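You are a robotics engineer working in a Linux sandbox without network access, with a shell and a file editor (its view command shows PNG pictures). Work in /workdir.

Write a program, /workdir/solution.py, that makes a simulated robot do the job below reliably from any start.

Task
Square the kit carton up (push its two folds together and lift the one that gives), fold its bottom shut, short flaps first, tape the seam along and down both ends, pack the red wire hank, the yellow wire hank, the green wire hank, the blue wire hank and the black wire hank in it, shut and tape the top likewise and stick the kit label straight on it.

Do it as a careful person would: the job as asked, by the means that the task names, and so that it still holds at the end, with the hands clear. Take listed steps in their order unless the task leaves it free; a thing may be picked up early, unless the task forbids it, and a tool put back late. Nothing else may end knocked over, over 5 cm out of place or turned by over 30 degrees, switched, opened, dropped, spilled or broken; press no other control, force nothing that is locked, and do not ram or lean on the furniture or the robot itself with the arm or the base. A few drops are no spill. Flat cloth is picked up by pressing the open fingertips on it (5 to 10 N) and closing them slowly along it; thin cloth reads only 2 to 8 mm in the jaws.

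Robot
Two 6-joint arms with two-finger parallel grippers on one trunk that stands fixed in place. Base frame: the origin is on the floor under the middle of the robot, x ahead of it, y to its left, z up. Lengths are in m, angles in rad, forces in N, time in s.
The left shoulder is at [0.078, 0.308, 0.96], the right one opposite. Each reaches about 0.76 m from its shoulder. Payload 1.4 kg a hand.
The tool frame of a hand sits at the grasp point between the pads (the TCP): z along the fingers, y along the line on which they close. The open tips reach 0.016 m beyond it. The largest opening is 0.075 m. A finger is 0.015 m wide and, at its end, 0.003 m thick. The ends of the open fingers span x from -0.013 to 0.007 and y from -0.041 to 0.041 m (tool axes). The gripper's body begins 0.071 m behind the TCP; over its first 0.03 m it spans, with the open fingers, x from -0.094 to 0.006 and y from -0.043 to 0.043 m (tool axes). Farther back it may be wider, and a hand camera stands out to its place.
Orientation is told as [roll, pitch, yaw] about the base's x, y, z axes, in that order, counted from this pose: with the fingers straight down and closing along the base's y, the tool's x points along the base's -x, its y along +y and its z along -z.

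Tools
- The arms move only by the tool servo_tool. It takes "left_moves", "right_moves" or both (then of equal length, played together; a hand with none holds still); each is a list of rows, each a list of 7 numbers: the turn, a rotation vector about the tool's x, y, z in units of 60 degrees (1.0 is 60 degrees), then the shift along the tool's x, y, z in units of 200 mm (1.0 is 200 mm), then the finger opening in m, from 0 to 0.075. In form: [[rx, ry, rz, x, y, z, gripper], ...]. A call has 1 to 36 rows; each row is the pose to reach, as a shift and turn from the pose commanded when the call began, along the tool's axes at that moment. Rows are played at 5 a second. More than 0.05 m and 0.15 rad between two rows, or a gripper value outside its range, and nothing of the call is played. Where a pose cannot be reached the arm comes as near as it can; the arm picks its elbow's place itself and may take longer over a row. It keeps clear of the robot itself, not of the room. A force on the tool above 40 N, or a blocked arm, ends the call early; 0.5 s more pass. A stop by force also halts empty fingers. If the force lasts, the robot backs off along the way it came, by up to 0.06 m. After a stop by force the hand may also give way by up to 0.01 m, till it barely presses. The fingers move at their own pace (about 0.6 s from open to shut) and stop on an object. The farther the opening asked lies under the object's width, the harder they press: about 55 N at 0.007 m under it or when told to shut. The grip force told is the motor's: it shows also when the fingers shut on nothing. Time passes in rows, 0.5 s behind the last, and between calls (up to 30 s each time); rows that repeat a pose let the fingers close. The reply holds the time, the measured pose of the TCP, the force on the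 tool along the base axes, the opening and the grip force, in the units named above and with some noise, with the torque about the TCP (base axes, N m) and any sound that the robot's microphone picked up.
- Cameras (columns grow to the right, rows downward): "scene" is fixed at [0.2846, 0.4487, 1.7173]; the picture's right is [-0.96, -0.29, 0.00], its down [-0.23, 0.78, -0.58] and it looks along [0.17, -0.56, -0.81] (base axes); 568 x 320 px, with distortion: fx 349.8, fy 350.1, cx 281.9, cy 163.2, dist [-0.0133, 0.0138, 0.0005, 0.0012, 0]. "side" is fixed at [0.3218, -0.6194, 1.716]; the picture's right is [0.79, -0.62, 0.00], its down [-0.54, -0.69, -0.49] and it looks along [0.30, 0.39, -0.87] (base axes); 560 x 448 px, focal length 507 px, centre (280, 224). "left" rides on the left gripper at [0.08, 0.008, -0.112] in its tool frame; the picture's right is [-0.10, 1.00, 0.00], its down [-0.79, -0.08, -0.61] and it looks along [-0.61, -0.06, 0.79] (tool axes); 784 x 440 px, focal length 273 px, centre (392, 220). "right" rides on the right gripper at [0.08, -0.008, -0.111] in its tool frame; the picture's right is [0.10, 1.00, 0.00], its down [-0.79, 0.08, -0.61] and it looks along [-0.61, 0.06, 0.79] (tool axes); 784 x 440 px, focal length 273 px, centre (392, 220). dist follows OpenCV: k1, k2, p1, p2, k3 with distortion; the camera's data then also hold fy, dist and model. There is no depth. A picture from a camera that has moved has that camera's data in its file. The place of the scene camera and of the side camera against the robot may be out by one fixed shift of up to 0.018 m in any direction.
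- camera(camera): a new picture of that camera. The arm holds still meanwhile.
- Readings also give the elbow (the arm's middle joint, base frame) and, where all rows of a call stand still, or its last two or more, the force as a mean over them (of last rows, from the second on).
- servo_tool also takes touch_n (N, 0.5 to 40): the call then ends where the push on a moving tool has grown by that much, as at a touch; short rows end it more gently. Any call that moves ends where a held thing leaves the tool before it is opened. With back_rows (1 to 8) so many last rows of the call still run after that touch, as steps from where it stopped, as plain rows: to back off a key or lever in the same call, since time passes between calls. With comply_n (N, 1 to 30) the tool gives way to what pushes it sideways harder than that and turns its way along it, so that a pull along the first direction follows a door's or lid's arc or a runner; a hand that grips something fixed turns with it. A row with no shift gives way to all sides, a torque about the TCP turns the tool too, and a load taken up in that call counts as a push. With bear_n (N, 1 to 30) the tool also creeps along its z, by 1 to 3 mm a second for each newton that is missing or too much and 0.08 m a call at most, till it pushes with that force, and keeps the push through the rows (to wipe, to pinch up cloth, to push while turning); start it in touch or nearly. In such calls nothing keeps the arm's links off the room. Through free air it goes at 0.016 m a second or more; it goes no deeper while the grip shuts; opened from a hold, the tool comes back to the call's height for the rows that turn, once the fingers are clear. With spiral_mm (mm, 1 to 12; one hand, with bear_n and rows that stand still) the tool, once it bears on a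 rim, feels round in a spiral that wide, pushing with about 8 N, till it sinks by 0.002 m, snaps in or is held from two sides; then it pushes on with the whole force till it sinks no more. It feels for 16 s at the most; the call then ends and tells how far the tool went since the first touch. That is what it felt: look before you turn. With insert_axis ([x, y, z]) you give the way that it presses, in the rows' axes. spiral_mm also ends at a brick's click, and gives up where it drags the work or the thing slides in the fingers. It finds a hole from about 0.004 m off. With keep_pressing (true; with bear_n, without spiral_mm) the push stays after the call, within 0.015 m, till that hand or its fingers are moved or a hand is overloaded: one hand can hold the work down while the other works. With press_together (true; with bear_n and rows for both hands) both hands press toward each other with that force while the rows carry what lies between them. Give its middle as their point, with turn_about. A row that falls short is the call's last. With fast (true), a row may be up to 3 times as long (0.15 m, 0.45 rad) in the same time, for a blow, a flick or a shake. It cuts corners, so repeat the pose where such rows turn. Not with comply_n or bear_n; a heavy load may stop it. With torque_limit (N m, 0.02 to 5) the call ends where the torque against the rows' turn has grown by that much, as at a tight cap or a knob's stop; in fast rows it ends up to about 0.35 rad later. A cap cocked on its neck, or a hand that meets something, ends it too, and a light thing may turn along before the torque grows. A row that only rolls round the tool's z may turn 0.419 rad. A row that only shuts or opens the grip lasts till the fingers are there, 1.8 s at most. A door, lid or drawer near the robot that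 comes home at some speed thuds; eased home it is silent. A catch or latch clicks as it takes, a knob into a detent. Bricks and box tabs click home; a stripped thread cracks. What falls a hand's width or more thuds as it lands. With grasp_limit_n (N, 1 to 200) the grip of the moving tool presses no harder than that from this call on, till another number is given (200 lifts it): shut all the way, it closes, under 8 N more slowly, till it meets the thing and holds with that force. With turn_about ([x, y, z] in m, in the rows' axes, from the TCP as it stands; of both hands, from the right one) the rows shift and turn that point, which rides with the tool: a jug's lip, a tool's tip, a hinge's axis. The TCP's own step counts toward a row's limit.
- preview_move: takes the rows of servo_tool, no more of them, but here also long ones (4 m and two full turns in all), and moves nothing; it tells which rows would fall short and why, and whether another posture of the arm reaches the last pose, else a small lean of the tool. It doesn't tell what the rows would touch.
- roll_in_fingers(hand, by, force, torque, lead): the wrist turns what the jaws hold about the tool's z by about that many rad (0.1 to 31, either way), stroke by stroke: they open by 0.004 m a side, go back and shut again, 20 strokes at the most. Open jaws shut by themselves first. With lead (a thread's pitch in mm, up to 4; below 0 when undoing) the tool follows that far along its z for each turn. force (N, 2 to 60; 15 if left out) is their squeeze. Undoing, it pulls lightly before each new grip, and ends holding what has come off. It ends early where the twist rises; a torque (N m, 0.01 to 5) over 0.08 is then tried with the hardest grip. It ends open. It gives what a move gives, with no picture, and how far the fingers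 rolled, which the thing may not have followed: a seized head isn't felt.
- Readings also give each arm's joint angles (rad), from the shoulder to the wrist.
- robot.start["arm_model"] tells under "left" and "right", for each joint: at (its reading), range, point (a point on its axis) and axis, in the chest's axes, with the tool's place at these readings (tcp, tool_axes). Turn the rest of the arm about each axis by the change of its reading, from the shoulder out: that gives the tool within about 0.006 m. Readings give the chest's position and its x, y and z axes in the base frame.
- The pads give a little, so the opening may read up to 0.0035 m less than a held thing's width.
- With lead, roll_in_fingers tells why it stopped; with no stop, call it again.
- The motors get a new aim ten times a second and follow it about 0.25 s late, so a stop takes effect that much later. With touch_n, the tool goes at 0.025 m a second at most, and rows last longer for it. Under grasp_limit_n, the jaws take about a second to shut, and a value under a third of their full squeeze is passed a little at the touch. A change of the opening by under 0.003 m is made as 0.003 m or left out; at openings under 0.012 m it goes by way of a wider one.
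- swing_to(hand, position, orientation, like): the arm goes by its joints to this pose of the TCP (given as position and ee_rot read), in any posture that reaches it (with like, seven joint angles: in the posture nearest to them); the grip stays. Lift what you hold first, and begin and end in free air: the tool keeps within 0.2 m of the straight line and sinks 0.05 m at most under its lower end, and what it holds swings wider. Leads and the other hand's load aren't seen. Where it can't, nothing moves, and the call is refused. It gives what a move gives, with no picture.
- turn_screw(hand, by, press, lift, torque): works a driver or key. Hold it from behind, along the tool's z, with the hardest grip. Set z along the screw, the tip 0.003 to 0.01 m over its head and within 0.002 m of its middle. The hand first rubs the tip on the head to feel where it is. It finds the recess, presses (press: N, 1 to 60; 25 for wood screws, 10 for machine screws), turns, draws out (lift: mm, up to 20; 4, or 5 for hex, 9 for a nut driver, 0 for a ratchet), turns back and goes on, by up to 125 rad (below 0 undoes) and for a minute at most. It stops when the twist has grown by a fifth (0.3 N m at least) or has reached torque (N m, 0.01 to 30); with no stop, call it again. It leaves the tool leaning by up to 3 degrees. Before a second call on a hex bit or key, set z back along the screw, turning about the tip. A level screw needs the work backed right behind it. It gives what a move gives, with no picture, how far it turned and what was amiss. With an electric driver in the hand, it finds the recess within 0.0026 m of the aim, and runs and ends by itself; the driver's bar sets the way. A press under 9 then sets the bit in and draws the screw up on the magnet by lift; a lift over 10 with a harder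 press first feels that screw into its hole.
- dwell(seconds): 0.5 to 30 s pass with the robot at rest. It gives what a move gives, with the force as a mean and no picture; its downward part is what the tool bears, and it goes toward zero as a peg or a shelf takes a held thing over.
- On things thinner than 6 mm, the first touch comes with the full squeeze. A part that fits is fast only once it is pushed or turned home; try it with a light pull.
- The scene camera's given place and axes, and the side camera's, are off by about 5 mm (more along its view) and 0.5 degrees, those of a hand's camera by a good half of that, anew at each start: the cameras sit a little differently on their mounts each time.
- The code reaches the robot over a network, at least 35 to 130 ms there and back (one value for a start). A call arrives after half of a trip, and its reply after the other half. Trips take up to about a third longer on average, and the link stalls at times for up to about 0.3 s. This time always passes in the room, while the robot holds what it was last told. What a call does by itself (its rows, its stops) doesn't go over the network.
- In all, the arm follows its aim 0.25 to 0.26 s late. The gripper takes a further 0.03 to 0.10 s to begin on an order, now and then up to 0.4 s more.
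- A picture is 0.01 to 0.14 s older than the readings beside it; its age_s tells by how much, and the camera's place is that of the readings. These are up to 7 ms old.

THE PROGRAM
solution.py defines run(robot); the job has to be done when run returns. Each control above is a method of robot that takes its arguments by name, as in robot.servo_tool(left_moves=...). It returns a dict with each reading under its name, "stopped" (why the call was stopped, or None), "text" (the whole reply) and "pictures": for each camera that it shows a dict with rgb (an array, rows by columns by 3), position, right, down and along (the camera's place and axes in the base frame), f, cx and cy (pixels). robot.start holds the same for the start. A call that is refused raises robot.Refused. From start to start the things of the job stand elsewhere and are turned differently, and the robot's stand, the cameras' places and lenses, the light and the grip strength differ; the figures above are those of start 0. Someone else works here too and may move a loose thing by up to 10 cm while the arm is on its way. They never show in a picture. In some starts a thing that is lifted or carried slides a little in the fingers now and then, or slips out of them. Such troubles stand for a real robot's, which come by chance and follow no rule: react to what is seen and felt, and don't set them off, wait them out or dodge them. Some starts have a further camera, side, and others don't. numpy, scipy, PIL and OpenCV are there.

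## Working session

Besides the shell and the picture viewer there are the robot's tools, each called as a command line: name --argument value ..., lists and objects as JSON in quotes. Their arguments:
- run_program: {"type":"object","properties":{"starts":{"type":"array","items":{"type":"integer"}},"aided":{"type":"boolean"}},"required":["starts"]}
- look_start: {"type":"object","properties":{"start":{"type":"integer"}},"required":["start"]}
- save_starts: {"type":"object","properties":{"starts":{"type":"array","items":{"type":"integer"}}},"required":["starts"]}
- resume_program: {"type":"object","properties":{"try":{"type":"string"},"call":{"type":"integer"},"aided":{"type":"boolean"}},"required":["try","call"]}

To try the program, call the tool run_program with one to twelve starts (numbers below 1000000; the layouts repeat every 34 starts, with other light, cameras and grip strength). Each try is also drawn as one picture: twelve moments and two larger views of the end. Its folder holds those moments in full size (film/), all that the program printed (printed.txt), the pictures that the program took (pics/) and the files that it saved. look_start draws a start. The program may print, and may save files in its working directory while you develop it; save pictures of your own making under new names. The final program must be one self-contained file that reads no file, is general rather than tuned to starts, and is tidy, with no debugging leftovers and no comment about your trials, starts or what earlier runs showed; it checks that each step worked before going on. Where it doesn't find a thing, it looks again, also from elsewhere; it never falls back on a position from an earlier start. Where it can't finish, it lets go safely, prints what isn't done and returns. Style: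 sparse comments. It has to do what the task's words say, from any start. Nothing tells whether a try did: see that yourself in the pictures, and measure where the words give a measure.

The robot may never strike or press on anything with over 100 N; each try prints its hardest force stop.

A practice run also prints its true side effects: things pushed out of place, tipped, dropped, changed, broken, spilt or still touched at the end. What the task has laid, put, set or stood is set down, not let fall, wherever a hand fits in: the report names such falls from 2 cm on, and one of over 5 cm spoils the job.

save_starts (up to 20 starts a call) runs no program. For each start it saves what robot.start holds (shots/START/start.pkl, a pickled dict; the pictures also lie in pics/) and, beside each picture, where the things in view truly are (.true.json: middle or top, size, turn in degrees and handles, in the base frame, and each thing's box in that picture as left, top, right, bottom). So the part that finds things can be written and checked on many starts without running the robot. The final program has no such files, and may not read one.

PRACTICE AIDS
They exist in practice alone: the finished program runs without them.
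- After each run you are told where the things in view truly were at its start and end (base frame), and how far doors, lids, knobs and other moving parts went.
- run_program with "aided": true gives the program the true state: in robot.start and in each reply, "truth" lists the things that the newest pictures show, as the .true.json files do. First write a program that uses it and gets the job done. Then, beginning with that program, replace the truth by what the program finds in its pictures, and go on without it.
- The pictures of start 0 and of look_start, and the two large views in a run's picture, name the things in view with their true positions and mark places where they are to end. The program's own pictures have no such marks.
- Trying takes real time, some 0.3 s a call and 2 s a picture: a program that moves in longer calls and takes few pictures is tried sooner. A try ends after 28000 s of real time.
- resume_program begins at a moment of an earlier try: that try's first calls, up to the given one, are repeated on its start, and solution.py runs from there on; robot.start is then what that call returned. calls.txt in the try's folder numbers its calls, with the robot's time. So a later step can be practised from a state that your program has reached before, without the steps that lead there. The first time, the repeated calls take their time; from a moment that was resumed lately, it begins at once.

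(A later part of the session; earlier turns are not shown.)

```bash
cd /workdir && wc -l src/*.py && cat src/kin.py src/motion.py
```

```text
  896 src/job.py
  163 src/kin.py
  179 src/motion.py
  583 src/see.py
 1821 total
import cv2
import numpy as np
from scipy.spatial.transform import Rotation

X, Y, Z = np.eye(3)
LEVEL = X + Y
DOWN = np.diag([-1.0, 1.0, -1.0])
TABLE = 0.74
rad = np.radians


class Failed(Exception):
    pass


def vec(*a):
    return np.array(a, float)


def norm(v):
    return float(np.linalg.norm(v))


def unit(v):
    return np.asarray(v, float) / (norm(v) + 1e-12)


def wrap(a, period=2 * np.pi):
    return (a + period / 2) % period - period / 2


def az(angle):
    return vec(np.cos(angle), np.sin(angle), 0)


def heading(v):
    return float(np.arctan2(v[1], v[0]))


def at_height(p, z):
    return vec(p[0], p[1], z)


def cross(a, b):
    return vec(a[1] * b[2] - a[2] * b[1], a[2] * b[0] - a[0] * b[2], a[0] * b[1] - a[1] * b[0])


def exp_rot(rv):
    return cv2.Rodrigues(np.asarray(rv, float))[0]


def log_rot(R):
    return Rotation.from_matrix(R).as_rotvec()


def turn(axis, angle):
    return exp_rot(unit(axis) * angle)


def from_rpy(rpy):
    return Rotation.from_euler('xyz', rpy).as_matrix() @ DOWN


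def to_rpy(R):
    return Rotation.from_matrix(R @ DOWN).as_euler('xyz')


def tool_axes(z, y=None, x=None):
    z = unit(z)
    if y is None:
        y = cross(z, x)
    y = unit(y - z * np.dot(y, z))
    return np.column_stack([cross(y, z), y, z])


def leaning(toward, degrees):
    """Finger direction: down, tipped toward a level direction."""
    return toward * np.sin(rad(degrees)) - Z * np.cos(rad(degrees))


SIDES = {'left': 1, 'right': -1}
UPPER, FORE, FORE_BEND, WRIST = 0.264, 0.25224, 0.24017, 0.074
WRIST_TO_TCP = vec(0.044, 0.0, 0.1663)
Q_LOW = vec(-2.58, -1.536, 0.035, -1.536, -1.536, -2.06)
Q_HIGH = vec(2.58, 2.059, 3.054, 1.536, 1.536, 2.06)
FLEX = vec(0, 0.027, 0, 0.055, 0.08, 0)


def levers(q):
    """The lever of the hand's weight about each joint."""
    pitch = q[1] + q[2] + q[3]
    wrist = (WRIST + 0.06 * np.cos(q[4])) * np.sin(pitch) + 0.012 * np.cos(pitch)
    elbow = wrist + FORE * np.sin(q[1] + q[2] - FORE_BEND)
    return vec(0, elbow + UPPER * np.sin(q[1]), elbow, wrist, 0.06 * np.sin(q[4]) * np.cos(pitch), 0)


class Arm:
    """Kinematics in the motors' angles: as read, or with errors (six joint offsets and a shift) as they truly are."""

    def __init__(self, side, errors=None):
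        self.base, self.offset, self.flex = vec(0.06, 0.3 * SIDES[side], 0.96), np.zeros(6), 0
        if errors is not None:
            self.offset, self.flex = errors[:6] - 0.25 * FLEX * np.eye(6)[1], FLEX
            self.base = self.base + errors[6:] + errors[3] * vec(0.24, 0, -0.044) + errors[4] * 0.13 * Y

    def true(self, q):
        return q + self.offset + self.flex * levers(q)

    def chain(self, q):
        """Shoulder, elbow, two wrist points, the TCP and the tool's axes."""
        q = self.true(q)
        out = az(q[0])
        pts = [self.base + 0.02 * out]
        pitch = q[1] + q[2] + q[3]
        for length, a in ((UPPER, q[1]), (FORE, q[1] + q[2] - FORE_BEND), (WRIST, pitch)):
            pts.append(pts[-1] + length * (np.sin(a) * out + np.cos(a) * Z))
        R = exp_rot(Z * q[0]) @ exp_rot(Y * pitch) @ exp_rot(X * q[4]) @ exp_rot(Z * q[5])
        return pts + [pts[-1] + R @ WRIST_TO_TCP], R

    def tcp(self, q):
        pts, R = self.chain(q)
        return pts[4], R

    def ik(self, p, R):
        """Joint angles and their least distance from a limit (below 0: out of reach)."""
        w = p - R @ WRIST_TO_TCP - self.base
        yaw = heading(w)
        M = exp_rot(-Z * yaw) @ R
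        pitch = np.arctan2(M[0, 2], M[2, 2]) % (2 * np.pi)
        r = np.hypot(w[0], w[1]) - 0.02 - WRIST * np.sin(pitch)
        h = w[2] - WRIST * np.cos(pitch)
        d = np.hypot(r, h)
        bend = np.arccos(min(max((d * d - UPPER ** 2 - FORE ** 2) / (2 * UPPER * FORE), -1), 1))
        q1 = np.arctan2(r, h) - np.arctan2(FORE * np.sin(bend), UPPER + FORE * np.cos(bend))
        q2 = bend + FORE_BEND
        q = vec(yaw, q1, q2, wrap(pitch - q1 - q2), -np.arcsin(min(max(M[1, 2], -1), 1)),
                np.arctan2(M[1, 0], M[1, 1])) - self.offset
        q -= self.flex * levers(q)
        return q, min((q - Q_LOW).min(), (Q_HIGH - q).min(), 8 * (UPPER + FORE - d))

    def outward(self, p):
        return unit((p - self.base) * LEVEL)

    def eased(self, p, R, most=0.45, spare=0.03):
        """R, pitched outward just as far as the arm needs to reach p."""
        across = cross(Z, self.outward(p))
        best, best_margin = R, self.ik(p, R)[1]
        for angle in np.arange(0.02, most, 0.02):
            if best_margin >= spare:
                break
            pitched = turn(across, -angle) @ R
            margin = self.ik(p, pitched)[1]
            if margin > best_margin + 0.005:
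                best, best_margin = pitched, margin
        return best

    def jacobian(self, q):
        pts, R = self.chain(q)
        q = self.true(q)
        across = cross(Z, az(q[0]))
        axes = [Z, across, across, across, (R @ turn(Z, -q[5]))[:, 0], R[:, 2]]
        pivots = [self.base, *pts[:4], pts[3]]
        return np.array([[*cross(a, pts[4] - c), *a] for a, c in zip(axes, pivots)]).T
from kin import *

DRY_FRICTION = vec(0.006, -0.004, 0.019, 0.020, 0.0175, 0.017)
LOAD_FRICTION = vec(0, 0.08, 0, 0.09, 0.07, 0)
BIAS = vec(0, -0.001, -0.004, 0, 0, 0)
STIFFNESS = vec(80, 80, 80, 10, 10, 10)
OPEN = 0.075


class Hand:
    """One arm: its goal (p, R, g), the joint command that makes up for friction and load, and the readings."""

    def __init__(self, side, reply):
        self.side, self.sign = side, SIDES[side]
        self.told, self.arm = Arm(side), Arm(side)
        self.g, self.weight = OPEN, None
        self.read(reply)
        self.resync()
        self.exact = True

    def read(self, reply):
        s = self.side
        self.q = self.told.ik(vec(*reply[s + '_position']), from_rpy(reply[s + '_ee_rot']))[0]
        self.pos, self.rot = self.arm.tcp(self.q)
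        self.force = vec(*reply.get(s + '_mean force', reply[s + '_wrist_force']))
        self.opening = reply[s + '_opening']

    def resync(self):
        self.p, self.R = self.pos, self.rot
        self.goal, self.command = self.q.copy(), self.q.copy()
        self.slack, self.push = np.zeros((2, 6))
        self.exact = False

    def calibrate(self, errors):
        self.arm = Arm(self.side, errors)
        self.p, self.R = self.arm.tcp(self.goal)
        self.pos, self.rot = self.arm.tcp(self.q)

    def friction(self, q):
        """How far each joint stays behind its command."""
        return DRY_FRICTION + LOAD_FRICTION * np.abs(levers(q)) * (1.2 if self.weight else 1)

    def sag(self, q, push=np.zeros(6)):
        """Joint offsets that carry what the hand holds and give a push at the TCP."""
        if self.weight:
            newtons, centre = self.weight
            push = push + np.r_[newtons * Z, cross(self.arm.tcp(q)[1] @ centre, newtons * Z)]
        return self.arm.jacobian(q).T @ push / STIFFNESS + BIAS


def blend(a, b, t):
    return a[0] + (b[0] - a[0]) * t, a[1] @ exp_rot(log_rot(a[1].T @ b[1]) * t), b[2], a[3] + (b[3] - a[3]) * t


def steps_between(a, b, step, swing):
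    return max(norm(b[0] - a[0]) / step, norm(log_rot(a[1].T @ b[1])) / swing)


class Rig:
    def __init__(self, robot):
        self.robot = robot
        self.left, self.right = self.hands = Hand('left', robot.start), Hand('right', robot.start)
        self.heard = ''

    def call(self, name, **args):
        reply = getattr(self.robot, name)(**args)
        if 'left_position' in reply:
            self.left.read(reply)
            self.right.read(reply)
        self.heard += str(reply.get('heard', ''))
        return reply

    def play(self, plans, **options):
        """plans: {hand: [(joint command, opening), ...]}. True if all of it was played."""
        rows = {h: [] for h in plans}
        last = {h: h.command for h in plans}
        for i in range(len(next(iter(plans.values())))):
            aim = {h: np.clip(plan[i][0], Q_LOW + 0.01, Q_HIGH - 0.01) for h, plan in plans.items()}
            n = int(max(steps_between(h.told.tcp(last[h]), h.told.tcp(aim[h]), 0.046, 0.14) for h in plans)) + 1
            for h in plans:
                rows[h] += [(last[h] + (aim[h] - last[h]) * (k + 1) / n, plans[h][i][1]) for k in range(n)]
            last = aim
        total = len(next(iter(rows.values())))
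        size = int(np.ceil(total / np.ceil(total / 36)))
        for first in range(0, total, size):
            moves = {}
            for h in plans:
                p0, R0 = h.told.tcp(h.command)
                poses = [(*h.told.tcp(q), g) for q, g in rows[h][first:first + size]]
                moves[h.side + '_moves'] = [np.r_[log_rot(R0.T @ R) * 3 / np.pi, R0.T @ (p - p0) * 5, g].tolist()
                                            for p, R, g in poses]
            reply = self.call('servo_tool', **moves, **options)
            for h in plans:
                h.command, h.g = rows[h][first:first + size][-1]
            if reply['stopped'] or 'out of reach' in reply['text']:
                for h in self.hands if reply['stopped'] else plans:
                    h.resync()
                    if not reply['stopped']:
                        self.swing(h, h.pos, h.rot)
                return False
        return True

    def move(self, paths, step=0.03, swing=0.12, hold=1, **options):
        """paths: {hand: [(p, R, g[, push]), ...]}, played together; None keeps a value."""
        poses = {h: [(h.p, h.R, h.g, h.push)] for h in paths}
        for i in range(max(map(len, paths.values()))):
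            legs = {}
            for h, path in paths.items():
                a = poses[h][-1]
                b = path[i] if i < len(path) else a
                push = np.r_[b[3], np.zeros(6)][:6] if len(b) > 3 and b[3] is not None else np.zeros(6)
                legs[h] = a, (*(old if new is None else new for old, new in zip(a[:3], b)), push)
            n = max(1, int(np.ceil(max(steps_between(a, b, step, swing) for a, b in legs.values()) - 1e-6)))
            for h, (a, b) in legs.items():
                poses[h] += [blend(a, b, (k + 1) / n) for k in range(n)]
        poses = {h: [(p, h.arm.eased(p, R), *rest) for p, R, *rest in v[1:]] for h, v in poses.items()}
        solved = {h: [h.arm.ik(*pose[:2]) for pose in v] for h, v in poses.items()}
        for h, v in solved.items():
            worst = int(np.argmin([margin for q, margin in v]))
            if v[worst][1] < -0.03:
                raise Failed(f'the {h.side} hand cannot reach {poses[h][worst][0].round(3)} {v[worst][0].round(2)}')
        plans = {h: [] for h in paths}
        for h, v in solved.items():
            for (q, margin), (p, R, g, push) in zip(v, poses[h]):
                friction = h.friction(q)
                h.slack = np.clip(h.slack + 6 * (q - h.goal), -friction, friction)
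                h.goal, h.p, h.R, h.push = q, p, R, push
                plans[h].append((q + h.slack + h.sag(q, push), g))
            plans[h] += plans[h][-1:] * hold
        return self.play(plans, **options)

    def travel(self, paths, **options):
        """Like move, but by the joints from waypoint to waypoint, which keeps them within their ranges."""
        dense = {h: [] for h in paths}
        last = {h: (h.p, h.R) for h in paths}
        for i in range(max(map(len, paths.values()))):
            legs = {}
            for h, path in paths.items():
                p, R, g = path[min(i, len(path) - 1)][:3]
                p, R = last[h][0] if p is None else p, last[h][1] if R is None else R
                legs[h] = h.arm.ik(*last[h])[0], h.arm.ik(p, h.arm.eased(p, R))[0], g
                last[h] = h.arm.tcp(legs[h][1])
            n = int(max(max(steps_between(h.arm.tcp(a), last[h], 0.034, 0.11), np.abs(b - a).max() / 0.2)
                        for h, (a, b, g) in legs.items())) + 1
            for h, (a, b, g) in legs.items():
                dense[h] += [(*h.arm.tcp(a + (b - a) * (k + 1) / n), g) for k in range(n)]
        return self.move(dense, step=0.045, swing=0.14, **options)

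    def go(self, hand, p=None, R=None, g=None, push=None, **options):
        return self.move({hand: [(p, R, g, push)]}, **options)

    def settle(self, *hands, tol=0.003, tries=2):
        """In free air, correct the command till the readings meet the goal."""
        for h in hands:
            if not h.exact:
                self.swing(h, h.p, h.R)
        for _ in range(tries):
            plans = {}
            for h in hands:
                if steps_between((h.pos, h.rot), (h.p, h.R), tol, 8 * tol) > 1:
                    miss, friction = h.goal - h.q, 0.9 * h.friction(h.goal)
                    lag = h.command - h.q - h.sag(h.goal)
                    h.slack = np.where(miss > 0.003, np.maximum(lag, friction),
                                       np.where(miss < -0.003, np.minimum(lag, -friction), h.slack))
                    plans[h] = [(h.goal + h.slack + h.sag(h.goal), h.g)] * 2
            if not plans:
                return
            self.play(plans)

    def swing(self, hand, p, R):
        q = hand.arm.ik(p, R)[0]
        position, axes = hand.told.tcp(q)
        try:
            reply = self.call('swing_to', hand=hand.side, position=position.tolist(), orientation=to_rpy(axes).tolist())
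        except self.robot.Refused:
            return
        hand.resync()
        if not reply['stopped']:
            hand.p, hand.R, hand.goal, hand.command, hand.exact = p, R, q, q, True
```

```bash
cd /workdir && cat src/see.py
```

```text
from copy import deepcopy as copy
from motion import *

LONG, WIDE, HIGH, FLAP, BOARD = 0.2, 0.14, 0.091, 0.071, 0.0036
HANK_Z, LABEL_Z = TABLE + 0.011, TABLE + 0.075
COLOURS = 'red', 'yellow', 'green', 'blue', 'black'
BACKLASH = 0.002
HAND_SPREAD = np.r_[[0.0025] * 3, [0.005] * 3, rad([0.45, 0.5, 0.5, 3, 3, 3]), [0.003] * 3]
FIXED_SPREAD = np.repeat([0.009, 0.008], 3)
CELL = 0.005
GRID = np.stack(np.meshgrid(np.arange(0.1, 0.9, CELL), np.arange(-0.8, 0.45, CELL), [0], indexing='ij'), -1)[:, :, 0]
CORNERS = np.array([(a, b, c) for a in (-1, 1) for b in (-1, 1) for c in (-1, 1)])


def disc(r):
    return cv2.getStructuringElement(cv2.MORPH_ELLIPSE, (2 * r + 1, 2 * r + 1))


def morph(mask, how, r):
    return cv2.morphologyEx(mask.astype('u1'), how, disc(r)) > 0


def blur(a, sigma):
    return cv2.GaussianBlur(a.astype('f4'), (0, 0), sigma)


def fit(misses, x, scale, rounds=2):
    """Least squares that gives little weight to misses over scale; x counts in spreads from the guess."""
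    for _ in range(rounds):
        r, step = misses(x), 0 * x
        J = np.column_stack([misses(x + 0.001 * e) - r for e in np.eye(len(x))]) * 1000
        for _ in range(6):
            weighed = J.T / (1 + ((r + J @ step) / scale) ** 2)
            step = -np.linalg.solve(weighed @ J + np.eye(len(x)), weighed @ r + x)
        x = x + step
    return x, np.abs(misses(x))


def mount(side):
    """Place and axes of a hand's camera in its tool frame."""
    s = SIDES[side]
    return vec(0.0803, 0.0078 * s, -0.1113), tool_axes(vec(-0.6093, -0.0597 * s, 0.7906), x=vec(-0.0995 * s, 0.995, 0))


class View:
    """One picture: where its camera stood, and its pixels sorted by colour against the bare table's."""

    def __init__(self, name, picture, tint=None, lag=0):
        self.name = name
        self.told = vec(*picture['position']), np.array([picture[k] for k in ('right', 'down', 'along')], float).T
        self.at, self.axes = self.told
        if name in SIDES:
            place, axes = mount(name)
            R = self.axes @ axes.T
            self.q = Arm(name).ik(self.at - R @ place, R)[0] - lag
        self.f = vec(picture['f'], picture.get('fy', picture['f']))
        self.centre = vec(picture['cx'], picture['cy']) - 0.5
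        self.dist = vec(*picture.get('dist', np.zeros(5)))
        self.size = vec(*picture['rgb'].shape[1::-1])
        rgb = blur(picture['rgb'], 0.8)
        logs = np.log(rgb + 4)
        pixels = np.dstack([logs[..., 0] - logs[..., 1], logs[..., 2] - logs[..., 1], rgb[..., 1]])
        self.tint = self.table_tint(pixels) if tint is None else tint
        r, b, v = pixels[..., 0] - self.tint[0], pixels[..., 1] - self.tint[1], pixels[..., 2] / self.tint[2]
        self.bright, self.redness = v, r
        self.close = self.at[2] < TABLE + 0.25
        self.masks = m = {
            'red': (r > 0.45) & (b > -0.75 * r), 'yellow': (b < -0.55) & (r < -0.36 * b),
            'green': (r < -0.35) & (b < 0.1), 'blue': (b > 0.35) & (r < -0.15),
            'black': (v < (0.15 if self.close else 0.36)) & (np.hypot(r, b - 0.1) < 0.3),
            'tape': (b < -0.6) & (r > -0.3 * b) & (r < -b),
            'bare': (np.hypot(r, b) < 0.09) & (v > 0.4),
            'white': (np.hypot(r, b - 0.14) < 0.08) & (v > 0.7),
            'slate': (np.hypot(r + 0.14, b - 0.3) < 0.12) & (v > 0.2) & (v < 0.7)}
        m['card'] = (r > 0.1) & (r < 0.42) & (b < -0.1) & (b > -0.65) & (v > 0.1) | m['tape']

    def table_tint(self, pixels):
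        uv = self.project(GRID[48:112, 60:230].reshape(-1, 3) + TABLE * Z)
        found = self.sample(pixels, uv[self.inside(uv)])
        found = found[found[:, 2] > 0.7 * np.percentile(found[:, 2], 90)]
        tint = found[np.argmax([(np.abs(found - c)[:, :2].max(1) < 0.03).sum() for c in found[::40]]) * 40]
        for _ in range(3):
            tint = np.median(found[np.abs(found - tint)[:, :2].max(1) < 0.06], 0)
        return tint

    def place(self, fix):
        """fix: the camera's shift and turn on its mount, then its arm's errors."""
        if self.name in SIDES:
            p, R = Arm(self.name, fix[6:]).tcp(self.q)
            place, axes = mount(self.name)
            self.at, self.axes = p + R @ (place + fix[:3]), R @ exp_rot(fix[3:6]) @ axes
        else:
            self.at, self.axes = self.told[0] + fix[:3], exp_rot(fix[3:6]) @ self.told[1]
        return self

    def depth(self, points):
        return (points - self.at) @ self.axes[:, 2]

    def project(self, points):
        d = (points - self.at) @ self.axes
        xy = d[..., :2] / np.maximum(d[..., 2:], 0.005)
        if self.dist.any():
            k1, k2, p1, p2, k3 = self.dist
            x, y = xy[..., :1], xy[..., 1:]
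            r = np.minimum(x * x + y * y, 2)
            xy = xy * (1 + k1 * r + k2 * r * r + k3 * r ** 3 + 2 * p1 * y + 2 * p2 * x) + r * (p2, p1)
        return xy * self.f + self.centre

    def on_level(self, uv, z):
        xy = (uv - self.centre) / self.f
        if self.dist.any():
            xy = cv2.undistortPoints(xy.reshape(1, 1, 2), np.eye(3), self.dist).ravel()
        ray = self.axes @ np.r_[xy, 1]
        return self.at + ray * (z - self.at[2]) / min(ray[2], -1e-3)

    def inside(self, uv, margin=1):
        return ((uv >= margin) & (uv <= self.size - 1 - margin)).all(-1)

    def sample(self, image, uv):
        i = np.clip(np.round(uv), 0, self.size - 1).astype(int)
        return image[i[..., 1], i[..., 0]]

    def shows(self, mask, points):
        uv = self.project(points)
        return self.sample(self.masks[mask], uv) & self.inside(uv)

    def plain(self):
        """The cells of the table that look bare and even."""
        cells = GRID + TABLE * Z
        shade = self.sample(self.bright, self.project(cells))
        return morph(self.shows('bare', cells), cv2.MORPH_ERODE, 3) & (cv2.erode(shade, disc(3)) > 0.86 * cv2.dilate(shade, disc(3)))

    def hanks(self, colour, z=HANK_Z):
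        """Pixel and place of each coil of that colour that lies free and in full view."""
        labels, stats, middles = cv2.connectedComponentsWithStats(morph(self.masks[colour], cv2.MORPH_CLOSE, 1).astype('u1'))[1:]
        patch = np.stack(np.meshgrid(*[np.linspace(-0.05, 0.05, 101)] * 2, [0]), -1)[:, :, 0]
        found = []
        for i in np.flatnonzero(stats[1:, 4] > 30) + 1:
            p = self.on_level(middles[i], z)
            ray = p - self.at
            if not (0.1 < p[0] < 0.9 and -0.8 < p[1] < 0.6 and -ray[2] > 0.4 * norm(ray)
                    and 0.025 < stats[i, 2:4].max() * self.depth(p) / self.f[0] < 0.16):
                continue
            uv = self.project(p + patch)
            body = morph(self.sample(labels, uv) == i, cv2.MORPH_OPEN, 1)
            body = morph(morph(body, cv2.MORPH_CLOSE, 4), cv2.MORPH_OPEN, 3).astype('u1')
            if body.sum() < 400:
                continue
            body = cv2.fillConvexPoly(body, cv2.convexHull(cv2.findNonZero(body)), 1) > 0
            if not 1100 < body.sum() < 5000:
                continue
            ring = uv[morph(body, cv2.MORPH_DILATE, 9) & ~morph(body, cv2.MORPH_DILATE, 4)]
            lit = (self.sample(self.bright, ring) > (0.12 if self.close else 0.28)) & self.inside(ring)
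            if lit.mean() > 0.8 if self.close else lit.mean() > 0.93 and self.sample(self.masks['bare'], ring).mean() > 0.5:
                p = p + patch[body].mean(0)
                found.append((self.project(p), p))
        return found


def brick(middle, half, axes=np.eye(3)):
    return middle + (CORNERS * half) @ axes


def block(centre, top, along=X, half=(0, 0), radius=0.0):
    """What stands on the table, roughly: a box with rounded corners."""
    return vec(*centre[:2]), top, along[:2], vec(*half), radius


def clearance(points, blocks):
    """Each point's distance from the nearest block (below 0: within)."""
    def distance(d):
        return np.linalg.norm(np.maximum(d, 0), axis=-1) + np.minimum(d.max(-1), 0)
    least = np.ones(points.shape[:-1])
    for centre, top, along, half, radius in blocks:
        side = distance(np.abs((points[..., :2] - centre) @ np.array([along, (-along[1], along[0])]).T) - half) - radius
        least = np.minimum(least, distance(np.stack([side, points[..., 2] - top], -1)))
    return least


TRUNK = [block(vec(-0.135, 0), 0.86, X, (0.3, 1))] + [block(vec(0.06, 0.3 * side), 1.02, radius=0.056) for side in (1, -1)]


class Model:
    """Convex parts of one colour. state: x, y, heading, then what else of its shape is fitted."""
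    colour, spread, least, most = 'card', (), 25, 0.22

    def __init__(self, *state):
        self.state = vec(*state)

    def parts(self, state):
        return [part @ turn(Z, -state[2]) + at_height(state, TABLE) for part in self.shape(state[3:])]

    @property
    def origin(self):
        return at_height(self.state, TABLE)

    @property
    def axes(self):
        return turn(Z, self.state[2])

    def along(self, toward=X):
        """Its long axis, the way round that points toward that direction."""
        return self.axes[:, 0] * (1 if self.axes[:, 0] @ toward >= 0 else -1)

    def gap(self, other):
        """About how far its parts lie from the other's."""
        return norm(self.origin - other.origin) + 0.12 * abs(wrap(self.state[2] - other.state[2], np.pi))

    def masks(self, view):
        own = view.masks[self.colour]
        return own, ~own & (view.bright > 0.3)

    def outline(self, view, reach):
        """Points on the outline (as pairs of corners and a share), their normals, and that edge in the picture."""
        parts = self.parts(self.state)
        corners = np.vstack(parts)
        uv, first, hulls, marks = view.project(corners), 0, [], []
        for part in parts:
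            a = first + cv2.convexHull(uv[first:first + len(part)].astype('f4'), returnPoints=False).ravel()
            b = np.roll(a, -1)
            first += len(part)
            if view.depth(part).min() > 0.02:
                length = np.hypot(*(uv[b] - uv[a]).T) + 1e-9
                normals = (uv[b] - uv[a])[:, ::-1] * (1, -1) / length[:, None]
                hulls.append((normals, (normals * uv[a]).sum(1)))
                for i, j, n, count in zip(a, b, normals, np.minimum(np.round(length / 7), 14).astype(int)):
                    marks += [(i, j, (k + 0.5) / count, *n) for k in range(count)]
        marks = np.array(marks).reshape(-1, 5)
        uv, normals = view.project(between(corners, marks)), marks[:, 3:]
        seen = view.inside(uv, 3)
        for sides, offsets in hulls:
            seen &= ((uv + 0.3 * normals) @ sides.T > offsets).any(1)
        marks, uv = marks[seen], uv[seen]
        steps = np.arange(-reach - 2, reach + 3.6, 0.5)
        line = uv[:, None] + steps[:, None] * marks[:, None, 3:]
        own, behind = (view.sample(mask, line) & view.inside(line) for mask in self.masks(view))
        edge = own[:, :-11] & own[:, 2:-9] & own[:, 4:-7] & ~own[:, 5:-6] & behind[:, 9:-2] & behind[:, 11:]
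        nearest = np.where(edge, np.abs(steps[4:-7]), 1e3).argmin(1)
        found = line[np.arange(len(line)), nearest + 4] + 0.25 * marks[:, 3:]
        return marks[edge.any(1)], found[edge.any(1)]

    def cover(self, views):
        """A function of the state: its own colour less the background within the outline, in shares of all seen."""
        maps = []
        for view in views:
            own, behind = self.masks(view)
            maps.append(cv2.resize(own.astype('f4') - behind, None, fx=0.5, fy=0.5, interpolation=cv2.INTER_AREA))
        sizes = None

        def score(state):
            nonlocal sizes
            parts, sums = self.parts(state), []
            for view, values in zip(views, maps):
                canvas = np.zeros(values.shape, 'u1')
                for part in parts:
                    uv = np.clip(view.project(part) * 4 - 2, -3e4, 3e4).astype('i4')
                    cv2.fillConvexPoly(canvas, cv2.convexHull(uv), 1, cv2.LINE_8, 3)
                sums.append(cv2.mean(values, canvas)[0] * cv2.countNonZero(canvas))
            if sizes is None:
                sizes = vec(*[(v.f[0] / max(norm(self.origin - v.at), 0.3)) ** 2 / 4 for v in views])
            return float((sums / sizes).mean())
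        return score

    def search(self, views, turns=(0,), step=0.03):
        """Slide and turn the model till it covers most of its colour."""
        score, results = self.cover(views), []
        moves = np.eye(3, len(self.state)) * vec(1, 1, 9)[:, None]

        def climb(state, sizes):
            best = score(state)
            for size in sizes:
                for _ in range(6):
                    value, k = max((score(state + size * m), k) for k, m in enumerate([*moves, *-moves]))
                    if value <= best:
                        break
                    best, state = value, state + size * [*moves, *-moves][k]
            return best, state
        for angle in turns:
            results.append(climb(self.state + angle * moves[2] / 9, (step, step / 2)))
        self.score, self.state = climb(max(results, key=lambda r: r[0])[1], (step / 4, step / 8))
        return self

    def refine(self, views, reaches=(8, 4, 2)):
        """Fit the outline to the pictures' edges."""
        guess, spread = self.state, np.r_[0.03, 0.03, 0.2, self.spread]
        for reach in reaches:
            edges = [(view, *self.outline(view, reach)) for view in views]

            def misses(x):
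                corners = np.vstack(self.parts(guess + x * spread))
                return np.concatenate([edge_misses(corners, *e) for e in edges]) / 2
            x, errors = fit(misses, (self.state - guess) / spread, 0.15 * reach + 0.2)
            self.state = guess + x * spread
        self.support = int((errors < 0.75).sum())
        return self

    def misfit(self, views):
        """The shares of background within the outline and of its own colour just outside."""
        within, around = np.ones(2), np.ones(2)
        for view in views:
            canvas = np.zeros(view.bright.shape, 'u1')
            for part in self.parts(self.state):
                cv2.fillConvexPoly(canvas, cv2.convexHull(np.clip(view.project(part).round(), -3e4, 3e4).astype('i4')), 1)
            own, behind = self.masks(view)
            inner = morph(canvas, cv2.MORPH_ERODE, 2)
            ring = morph(canvas, cv2.MORPH_DILATE, 6) & ~morph(canvas, cv2.MORPH_DILATE, 2)
            within += behind[inner].sum(), own[inner].sum()
            around += own[ring].sum(), behind[ring].sum()
        return within[0] / within.sum(), around[0] / around.sum()


def between(corners, marks):
    a, b = corners[marks[:, 0].astype(int)], corners[marks[:, 1].astype(int)]
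    return a + (b - a) * marks[:, 2:3]


def edge_misses(corners, view, marks, found):
    return ((view.project(between(corners, marks)) - found) * marks[:, 3:]).sum(1)


class Carton(Model):
    """Beyond its pose, the state holds the angle at the folds and those of the short and long flaps that point up."""
    RESTS = {'lying': np.eye(3), 'inverted': turn(X, -np.pi / 2), 'upright': turn(X, np.pi / 2), 'on end': turn(Y, np.pi / 2)}

    def __init__(self, rest, middle, angle, walls=90, short=0, long=0, sealed=False, give=(8, 8, 8)):
        super().__init__(*middle[:2], angle, *rad([walls, short, long, short, long]))
        self.rest, self.sealed, self.spread = rest, sealed, rad([*give, *give[1:]])

    def shape(self, angles):
        walls = X * np.cos(angles[0]) + Z * np.sin(angles[0])
        inward = cross(Y, walls)
        lift = BOARD / 2 * np.cos(angles[0]) ** 2 * Z
        panels = [(-WIDE / 2 * walls - lift, X, Z), (-LONG / 2 * X + lift, walls, inward),
                  (WIDE / 2 * walls + lift, X, -Z), (LONG / 2 * X - lift, walls, -inward)]
        parts = []
        for k, (middle, along, inward) in enumerate(panels):
            width, hinge = (WIDE, HIGH / 2 - BOARD) if k % 2 else (LONG, HIGH / 2)
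            parts.append(brick(middle, (width / 2, hinge, BOARD / 2), np.array([along, Y, inward])))
            for end in (-1, 1):
                angle = angles[(2, 1, 4, 3)[k]] if (end < 0) == (self.rest == 'inverted') else np.pi / 2 * self.sealed
                out = end * Y * np.cos(angle) + inward * np.sin(angle)
                parts.append(brick(middle + end * hinge * Y + FLAP / 2 * out, (width / 2 - 0.002, FLAP / 2, BOARD / 2),
                                   np.array([along, out, cross(along, out)])))
        parts = np.array(parts) @ self.RESTS[self.rest].T
        return parts - parts[..., 2].min() * Z

    def right_flap(self, ahead):
        """How far the long flap on the right is bent in, if that is more than a little."""
        angle = self.state[5 if (self.rest == 'inverted') == (self.axes[:, 0] @ ahead > 0) else 7]
        return angle * (angle > rad(12))

    def blocks(self):
        corners = self.shape(self.state[3:]).reshape(-1, 3)
        return [block(self.origin, TABLE + corners[:, 2].max(), self.along(), np.abs(corners[:, :2]).max(0))]


class Gun(Model):
    """The tape gun on its side: the red core of its roll, at the origin, and its red handle."""
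    colour, least, most = 'red', 15, 0.35

    def shape(self, _):
        core = np.array([0.037 * az(a) + 0.054 * Z for a in np.arange(20) * np.pi / 10])
        return core, brick(vec(-0.125, -0.025, 0.03), (0.063, 0.01, 0.015))

    def blocks(self):
        return [block(self.origin + self.axes @ middle, TABLE + 0.058, self.along(), half, radius) for middle, half, radius in
                ((0 * X, (0, 0), 0.056), (vec(-0.035, -0.025, 0), (0.155, 0.012), 0), (vec(0.09, -0.045, 0), (0.02, 0.02), 0.012))]


class Label(Model):
    colour, height, least, most = 'white', LABEL_Z, 10, 0.45

    def shape(self, _):
        return [brick((self.height - TABLE) * Z, (0.045, 0.028, 0.0002))]

    def masks(self, view):
        own = morph(view.masks['white'], cv2.MORPH_CLOSE, 2)
        return own, ~own & (view.bright > 0.15)

    def blocks(self):
        return [block(self.origin + 0.038 * self.axes[:, 0], LABEL_Z, self.along(), (0.06, 0.06)),
                block(self.origin, LABEL_Z, self.along(), (0.045, 0.028))]


def votes(views, mask, z):
    """For each cell of the level z: how many views show that colour there."""
    return sum(view.shows(mask, GRID + z * Z).astype('f4') for view in views)


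def peak(values):
    return GRID[np.unravel_index(np.argmax(values), values.shape)]


def near(p, radius):
    return np.linalg.norm((GRID - p)[..., :2], axis=-1) < radius


def agreed(points, radius):
    """Indices of the largest group of points that lie together."""
    gaps = np.array([[norm(a - b) for a in points] for b in points])
    return np.flatnonzero(gaps[np.argmax(np.exp(-(gaps / radius) ** 2).sum(1))] < 1.5 * radius)


class Eyes:
    def __init__(self, rig):
        self.rig = rig
        self.fixed = [name for name in rig.robot.start['pictures'] if name not in SIDES]
        self.fix = {name: np.zeros(15 if name in SIDES else 6) for name in [*SIDES, *self.fixed]}
        self.tint, self.hanks, self.views = {}, {}, {}
        self.carton = self.gun = self.label = None
        self.front, self.side, self.back = 0, 1, 1

    def shoot(self, name):
        lag = BACKLASH * np.sign(getattr(self.rig, name).slack) if name in SIDES else 0
        return name, self.rig.call('camera', camera=name)['pictures'][name], lag

    def view(self, name, picture, lag):
        return View(name, picture, self.tint.get(name), lag).place(self.fix[name])

    def look(self, *names):
        self.views = {name: self.view(*self.shoot(name)) for name in names or self.fix}
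        return list(self.views.values())

    def sight_hanks(self, views, radius):
        sightings = []
        for colour in COLOURS:
            found = [(view, colour, uv, p) for view in views for uv, p in view.hanks(colour)]
            if found:
                found = [found[i] for i in agreed([f[3] for f in found], radius)]
                weights = [(view.f[0] / norm(p - view.at)) ** 2 for view, _, _, p in found]
                self.hanks[colour] = np.average([f[3] for f in found], 0, weights)
                sightings += [f[:3] for f in found]
        return sightings

    def adjust(self, views, sightings, models, reach):
        """Fit the cameras' mounts, the joints' offsets and the things' places to all views at once."""
        blocks = [(HAND_SPREAD if name in SIDES else FIXED_SPREAD, 0 * fix, fix) for name, fix in self.fix.items()]
        blocks += [(vec(0.1, 0.1, 0.002), at_height(p, HANK_Z), p) for p in self.hanks.values()]
        blocks += [(np.r_[0.1, 0.1, 1, m.spread], m.state.copy(), m.state) for m in models]
        fringe = np.full(len(self.fix), 0.5)
        blocks += [(0 * fringe + 0.4, fringe.copy(), fringe)]
        spread, prior, now = (np.concatenate(column) for column in zip(*blocks))
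        edges = [[(view, *m.outline(view, reach)) for view in views] for m in models]
        placed = {}

        def misses(x):
            for (_, _, values), new in zip(blocks, np.split(prior + x * spread, np.cumsum([len(b[0]) for b in blocks]))):
                values[:] = new
            for view in views:
                if not np.array_equal(placed.get(view), self.fix[view.name]):
                    placed[view] = self.fix[view.name].copy()
                    view.place(placed[view])
            pixels = [view.project(self.hanks[colour]) - uv for view, colour, uv in sightings]
            for m, seen in zip(models, edges):
                corners, inset = np.vstack(m.parts(m.state)), dict(zip(self.fix, fringe))
                pixels += [0.4 * (edge_misses(corners, *e) - inset[e[0].name]) for e in seen]
            return np.concatenate(pixels) / 0.6
        return float(np.percentile(fit(misses, (now - prior) / spread, 0.5 * reach + 0.5)[1], 85))

    def find_flat(self, views):
        start = peak(blur(votes(views, 'card', TABLE + 0.008) - votes(views, 'tape', TABLE + 0.008), 14))
        return Carton('lying', start, 0, walls=2, give=(0.5, 0.1, 0.1)).search(views, rad([0, 45, 90, 135]))

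    def face_flat(self, views, flat):
        """Of the upper layer's two panels the short one lies at the low fold; a slot parts their flaps."""
        def slot(offset):
            spots = np.array([[(offset + a, side * b, 0.009) for side in (-1, 1) for b in np.linspace(0.052, 0.104, 9)]
                              for a in np.linspace(-0.012, 0.012, 25)]) @ flat.axes.T + flat.origin
            depths = []
            for view in views:
                uv = view.project(spots)
                values = view.sample(view.bright, uv)
                clear = view.sample(view.masks['card'], uv)[[0, -1]].all(0) & view.inside(uv).all(0)
                if clear.sum() > 4:
                    profile = values[:, clear].mean(1)
                    depths.append(1 - profile.min() / np.median(profile))
            return np.mean(depths) if depths else 0
        if slot(0.03) > slot(-0.03):
            flat.state[2] += np.pi
        flat.state[2] = wrap(flat.state[2])

    def find_gun(self, views):
        start = peak(blur(votes(views, 'tape', TABLE + 0.045), 9))
        return Gun(*start[:2], 0).search(views, rad(np.arange(0, 360, 45)), 0.02).refine(views)

    def find_label(self, views):
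        slate, white = votes(views, 'slate', LABEL_Z), votes(views, 'white', LABEL_Z)
        feeder = peak(blur(slate, 8))
        start = peak((blur(white, 4) - blur(white, 12)) * near(feeder, 0.11))
        label = Label(*start[:2], heading(feeder - start)).search(views, rad([0, -40, 40]), 0.012).refine(views)
        if label.axes[:, 0] @ (feeder - label.origin) < 0:
            label.state[2] += np.pi
        return label

    def fixtures(self):
        return self.gun.blocks() + self.label.blocks() + TRUNK + [block(vec(self.back + 0.1, -0.25), TABLE + 0.1, X, (0.1, 0.3))]

    def blocks(self, but=None):
        hanks = [block(p, TABLE + 0.026, radius=0.026) for colour, p in self.hanks.items() if colour != but]
        return hanks + self.carton.blocks() + self.fixtures()

    def map_table(self, views):
        """Its front and left edges, and how far it is free behind the carton."""
        free = sum(view.plain().astype(int) for view in views) >= 4
        xs, ys = GRID[:, 0, 0], GRID[0, :, 1]
        self.front = np.percentile(xs[free[:, (ys > -0.4) & (ys < 0.2)].argmax(0)], 25) - 0.018
        self.side = np.percentile(ys[::-1][free[(xs > self.front + 0.03) & (xs < 0.6), ::-1].argmax(1)], 75) + 0.018
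        room = clearance(GRID + TABLE * Z, self.blocks())
        taken = morph(~free & (room > 0.05), cv2.MORPH_OPEN, 2) & (GRID[..., 0] > self.front + 0.25)
        taken[-1] = True
        self.back = np.percentile(xs[taken[:, (ys > -0.3) & (ys < -0.05)].argmax(0)], 10) + 0.015

    def borne_out(self, model, views):
        misfit = model.misfit(views)
        print(type(model).__name__, getattr(model, 'rest', ''), model.state[:2].round(3), np.degrees(model.state[2:]).round(), model.support, np.round(misfit, 2))
        return model.support > model.least and max(misfit) < model.most

    def see_carton(self, guess, turns=(0,)):
        """Fit the carton as it is expected; True if the pictures bear that out."""
        views, self.carton = self.look(), guess
        found = copy(guess).search(views, turns).refine(views)
        if not self.borne_out(found, views):
            return False
        self.carton = found
        return True

    def find_carton(self, shapes):
        """Seek it all over the table, in each of these shapes."""
        views, found = self.look(), []
        for shape in map(copy, shapes):
            z = (TABLE + shape.blocks()[0][1]) / 2
            start = peak(blur(votes(views, 'card', z) - votes(views, 'tape', z), 14) * (GRID[..., 0] < self.back))
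            shape.state = np.r_[start[:2], shape.state[2:]]
            found.append(shape.search(views, rad([0, 45, 90, 135, 180, 225, 270, 315])).refine(views))
        best = min(found, key=lambda shape: sum(shape.misfit(views)))
        if not self.borne_out(best, views):
            return False
        self.carton = best
        return True

    def see_fixture(self, name, find):
        """Fit the gun or the label anew: near where it was, else anywhere."""
        views = self.look()
        found = copy(getattr(self, name)).search(views, step=0.015).refine(views)
        if not self.borne_out(found, views):
            found = find(views)
            if not self.borne_out(found, views):
                return False
        setattr(self, name, found)
        return True

    def butt(self):
        """Where the gripped handle's end shows in the right hand's picture, and how large (px)."""
        rows, columns = np.nonzero(morph(self.look('right')[0].masks['red'], cv2.MORPH_OPEN, 8))
        return vec(np.median(rows), np.median(columns), np.sqrt(len(rows))) if len(rows) else 0 * X

    def see_hank(self, colour, cameras):
        for name in cameras:
            found = [p for uv, p in self.look(name)[0].hanks(colour) if p[0] > self.front and p[1] < self.side]
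            if found:
                self.hanks[colour] = min(found, key=lambda p: norm(p - self.hanks.get(colour, p)))
                return True
        return False

    def survey(self, shots):
        """Calibrate cameras and arms on the things that lie about, and map the table."""
        self.tint = {}
        tints = [(shot[0], self.view(*shot).tint) for shot in shots]
        self.tint = {name: np.median([t for n, t in tints if n == name], 0) for name in self.fix}
        views = [self.view(*shot) for shot in shots]
        self.adjust(views, self.sight_hanks(views, 0.05), [], 16)
        sightings = self.sight_hanks(views, 0.02)
        self.carton = self.find_flat(views)
        self.adjust(views, sightings, [self.carton], 12)
        self.face_flat(views, self.carton)
        self.adjust(views, sightings, [self.carton], 5)
        self.gun, self.label = self.find_gun(views), self.find_label(views)
        error = self.adjust(views, sightings, [self.carton, self.gun, self.label], 3)
        for hand in self.rig.hands:
            hand.calibrate(self.fix[hand.side][6:].copy())
        self.map_table(views)
        print([self.borne_out(copy(m).refine(views, [2]), views) for m in (self.carton, self.gun, self.label)])
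        return error
```

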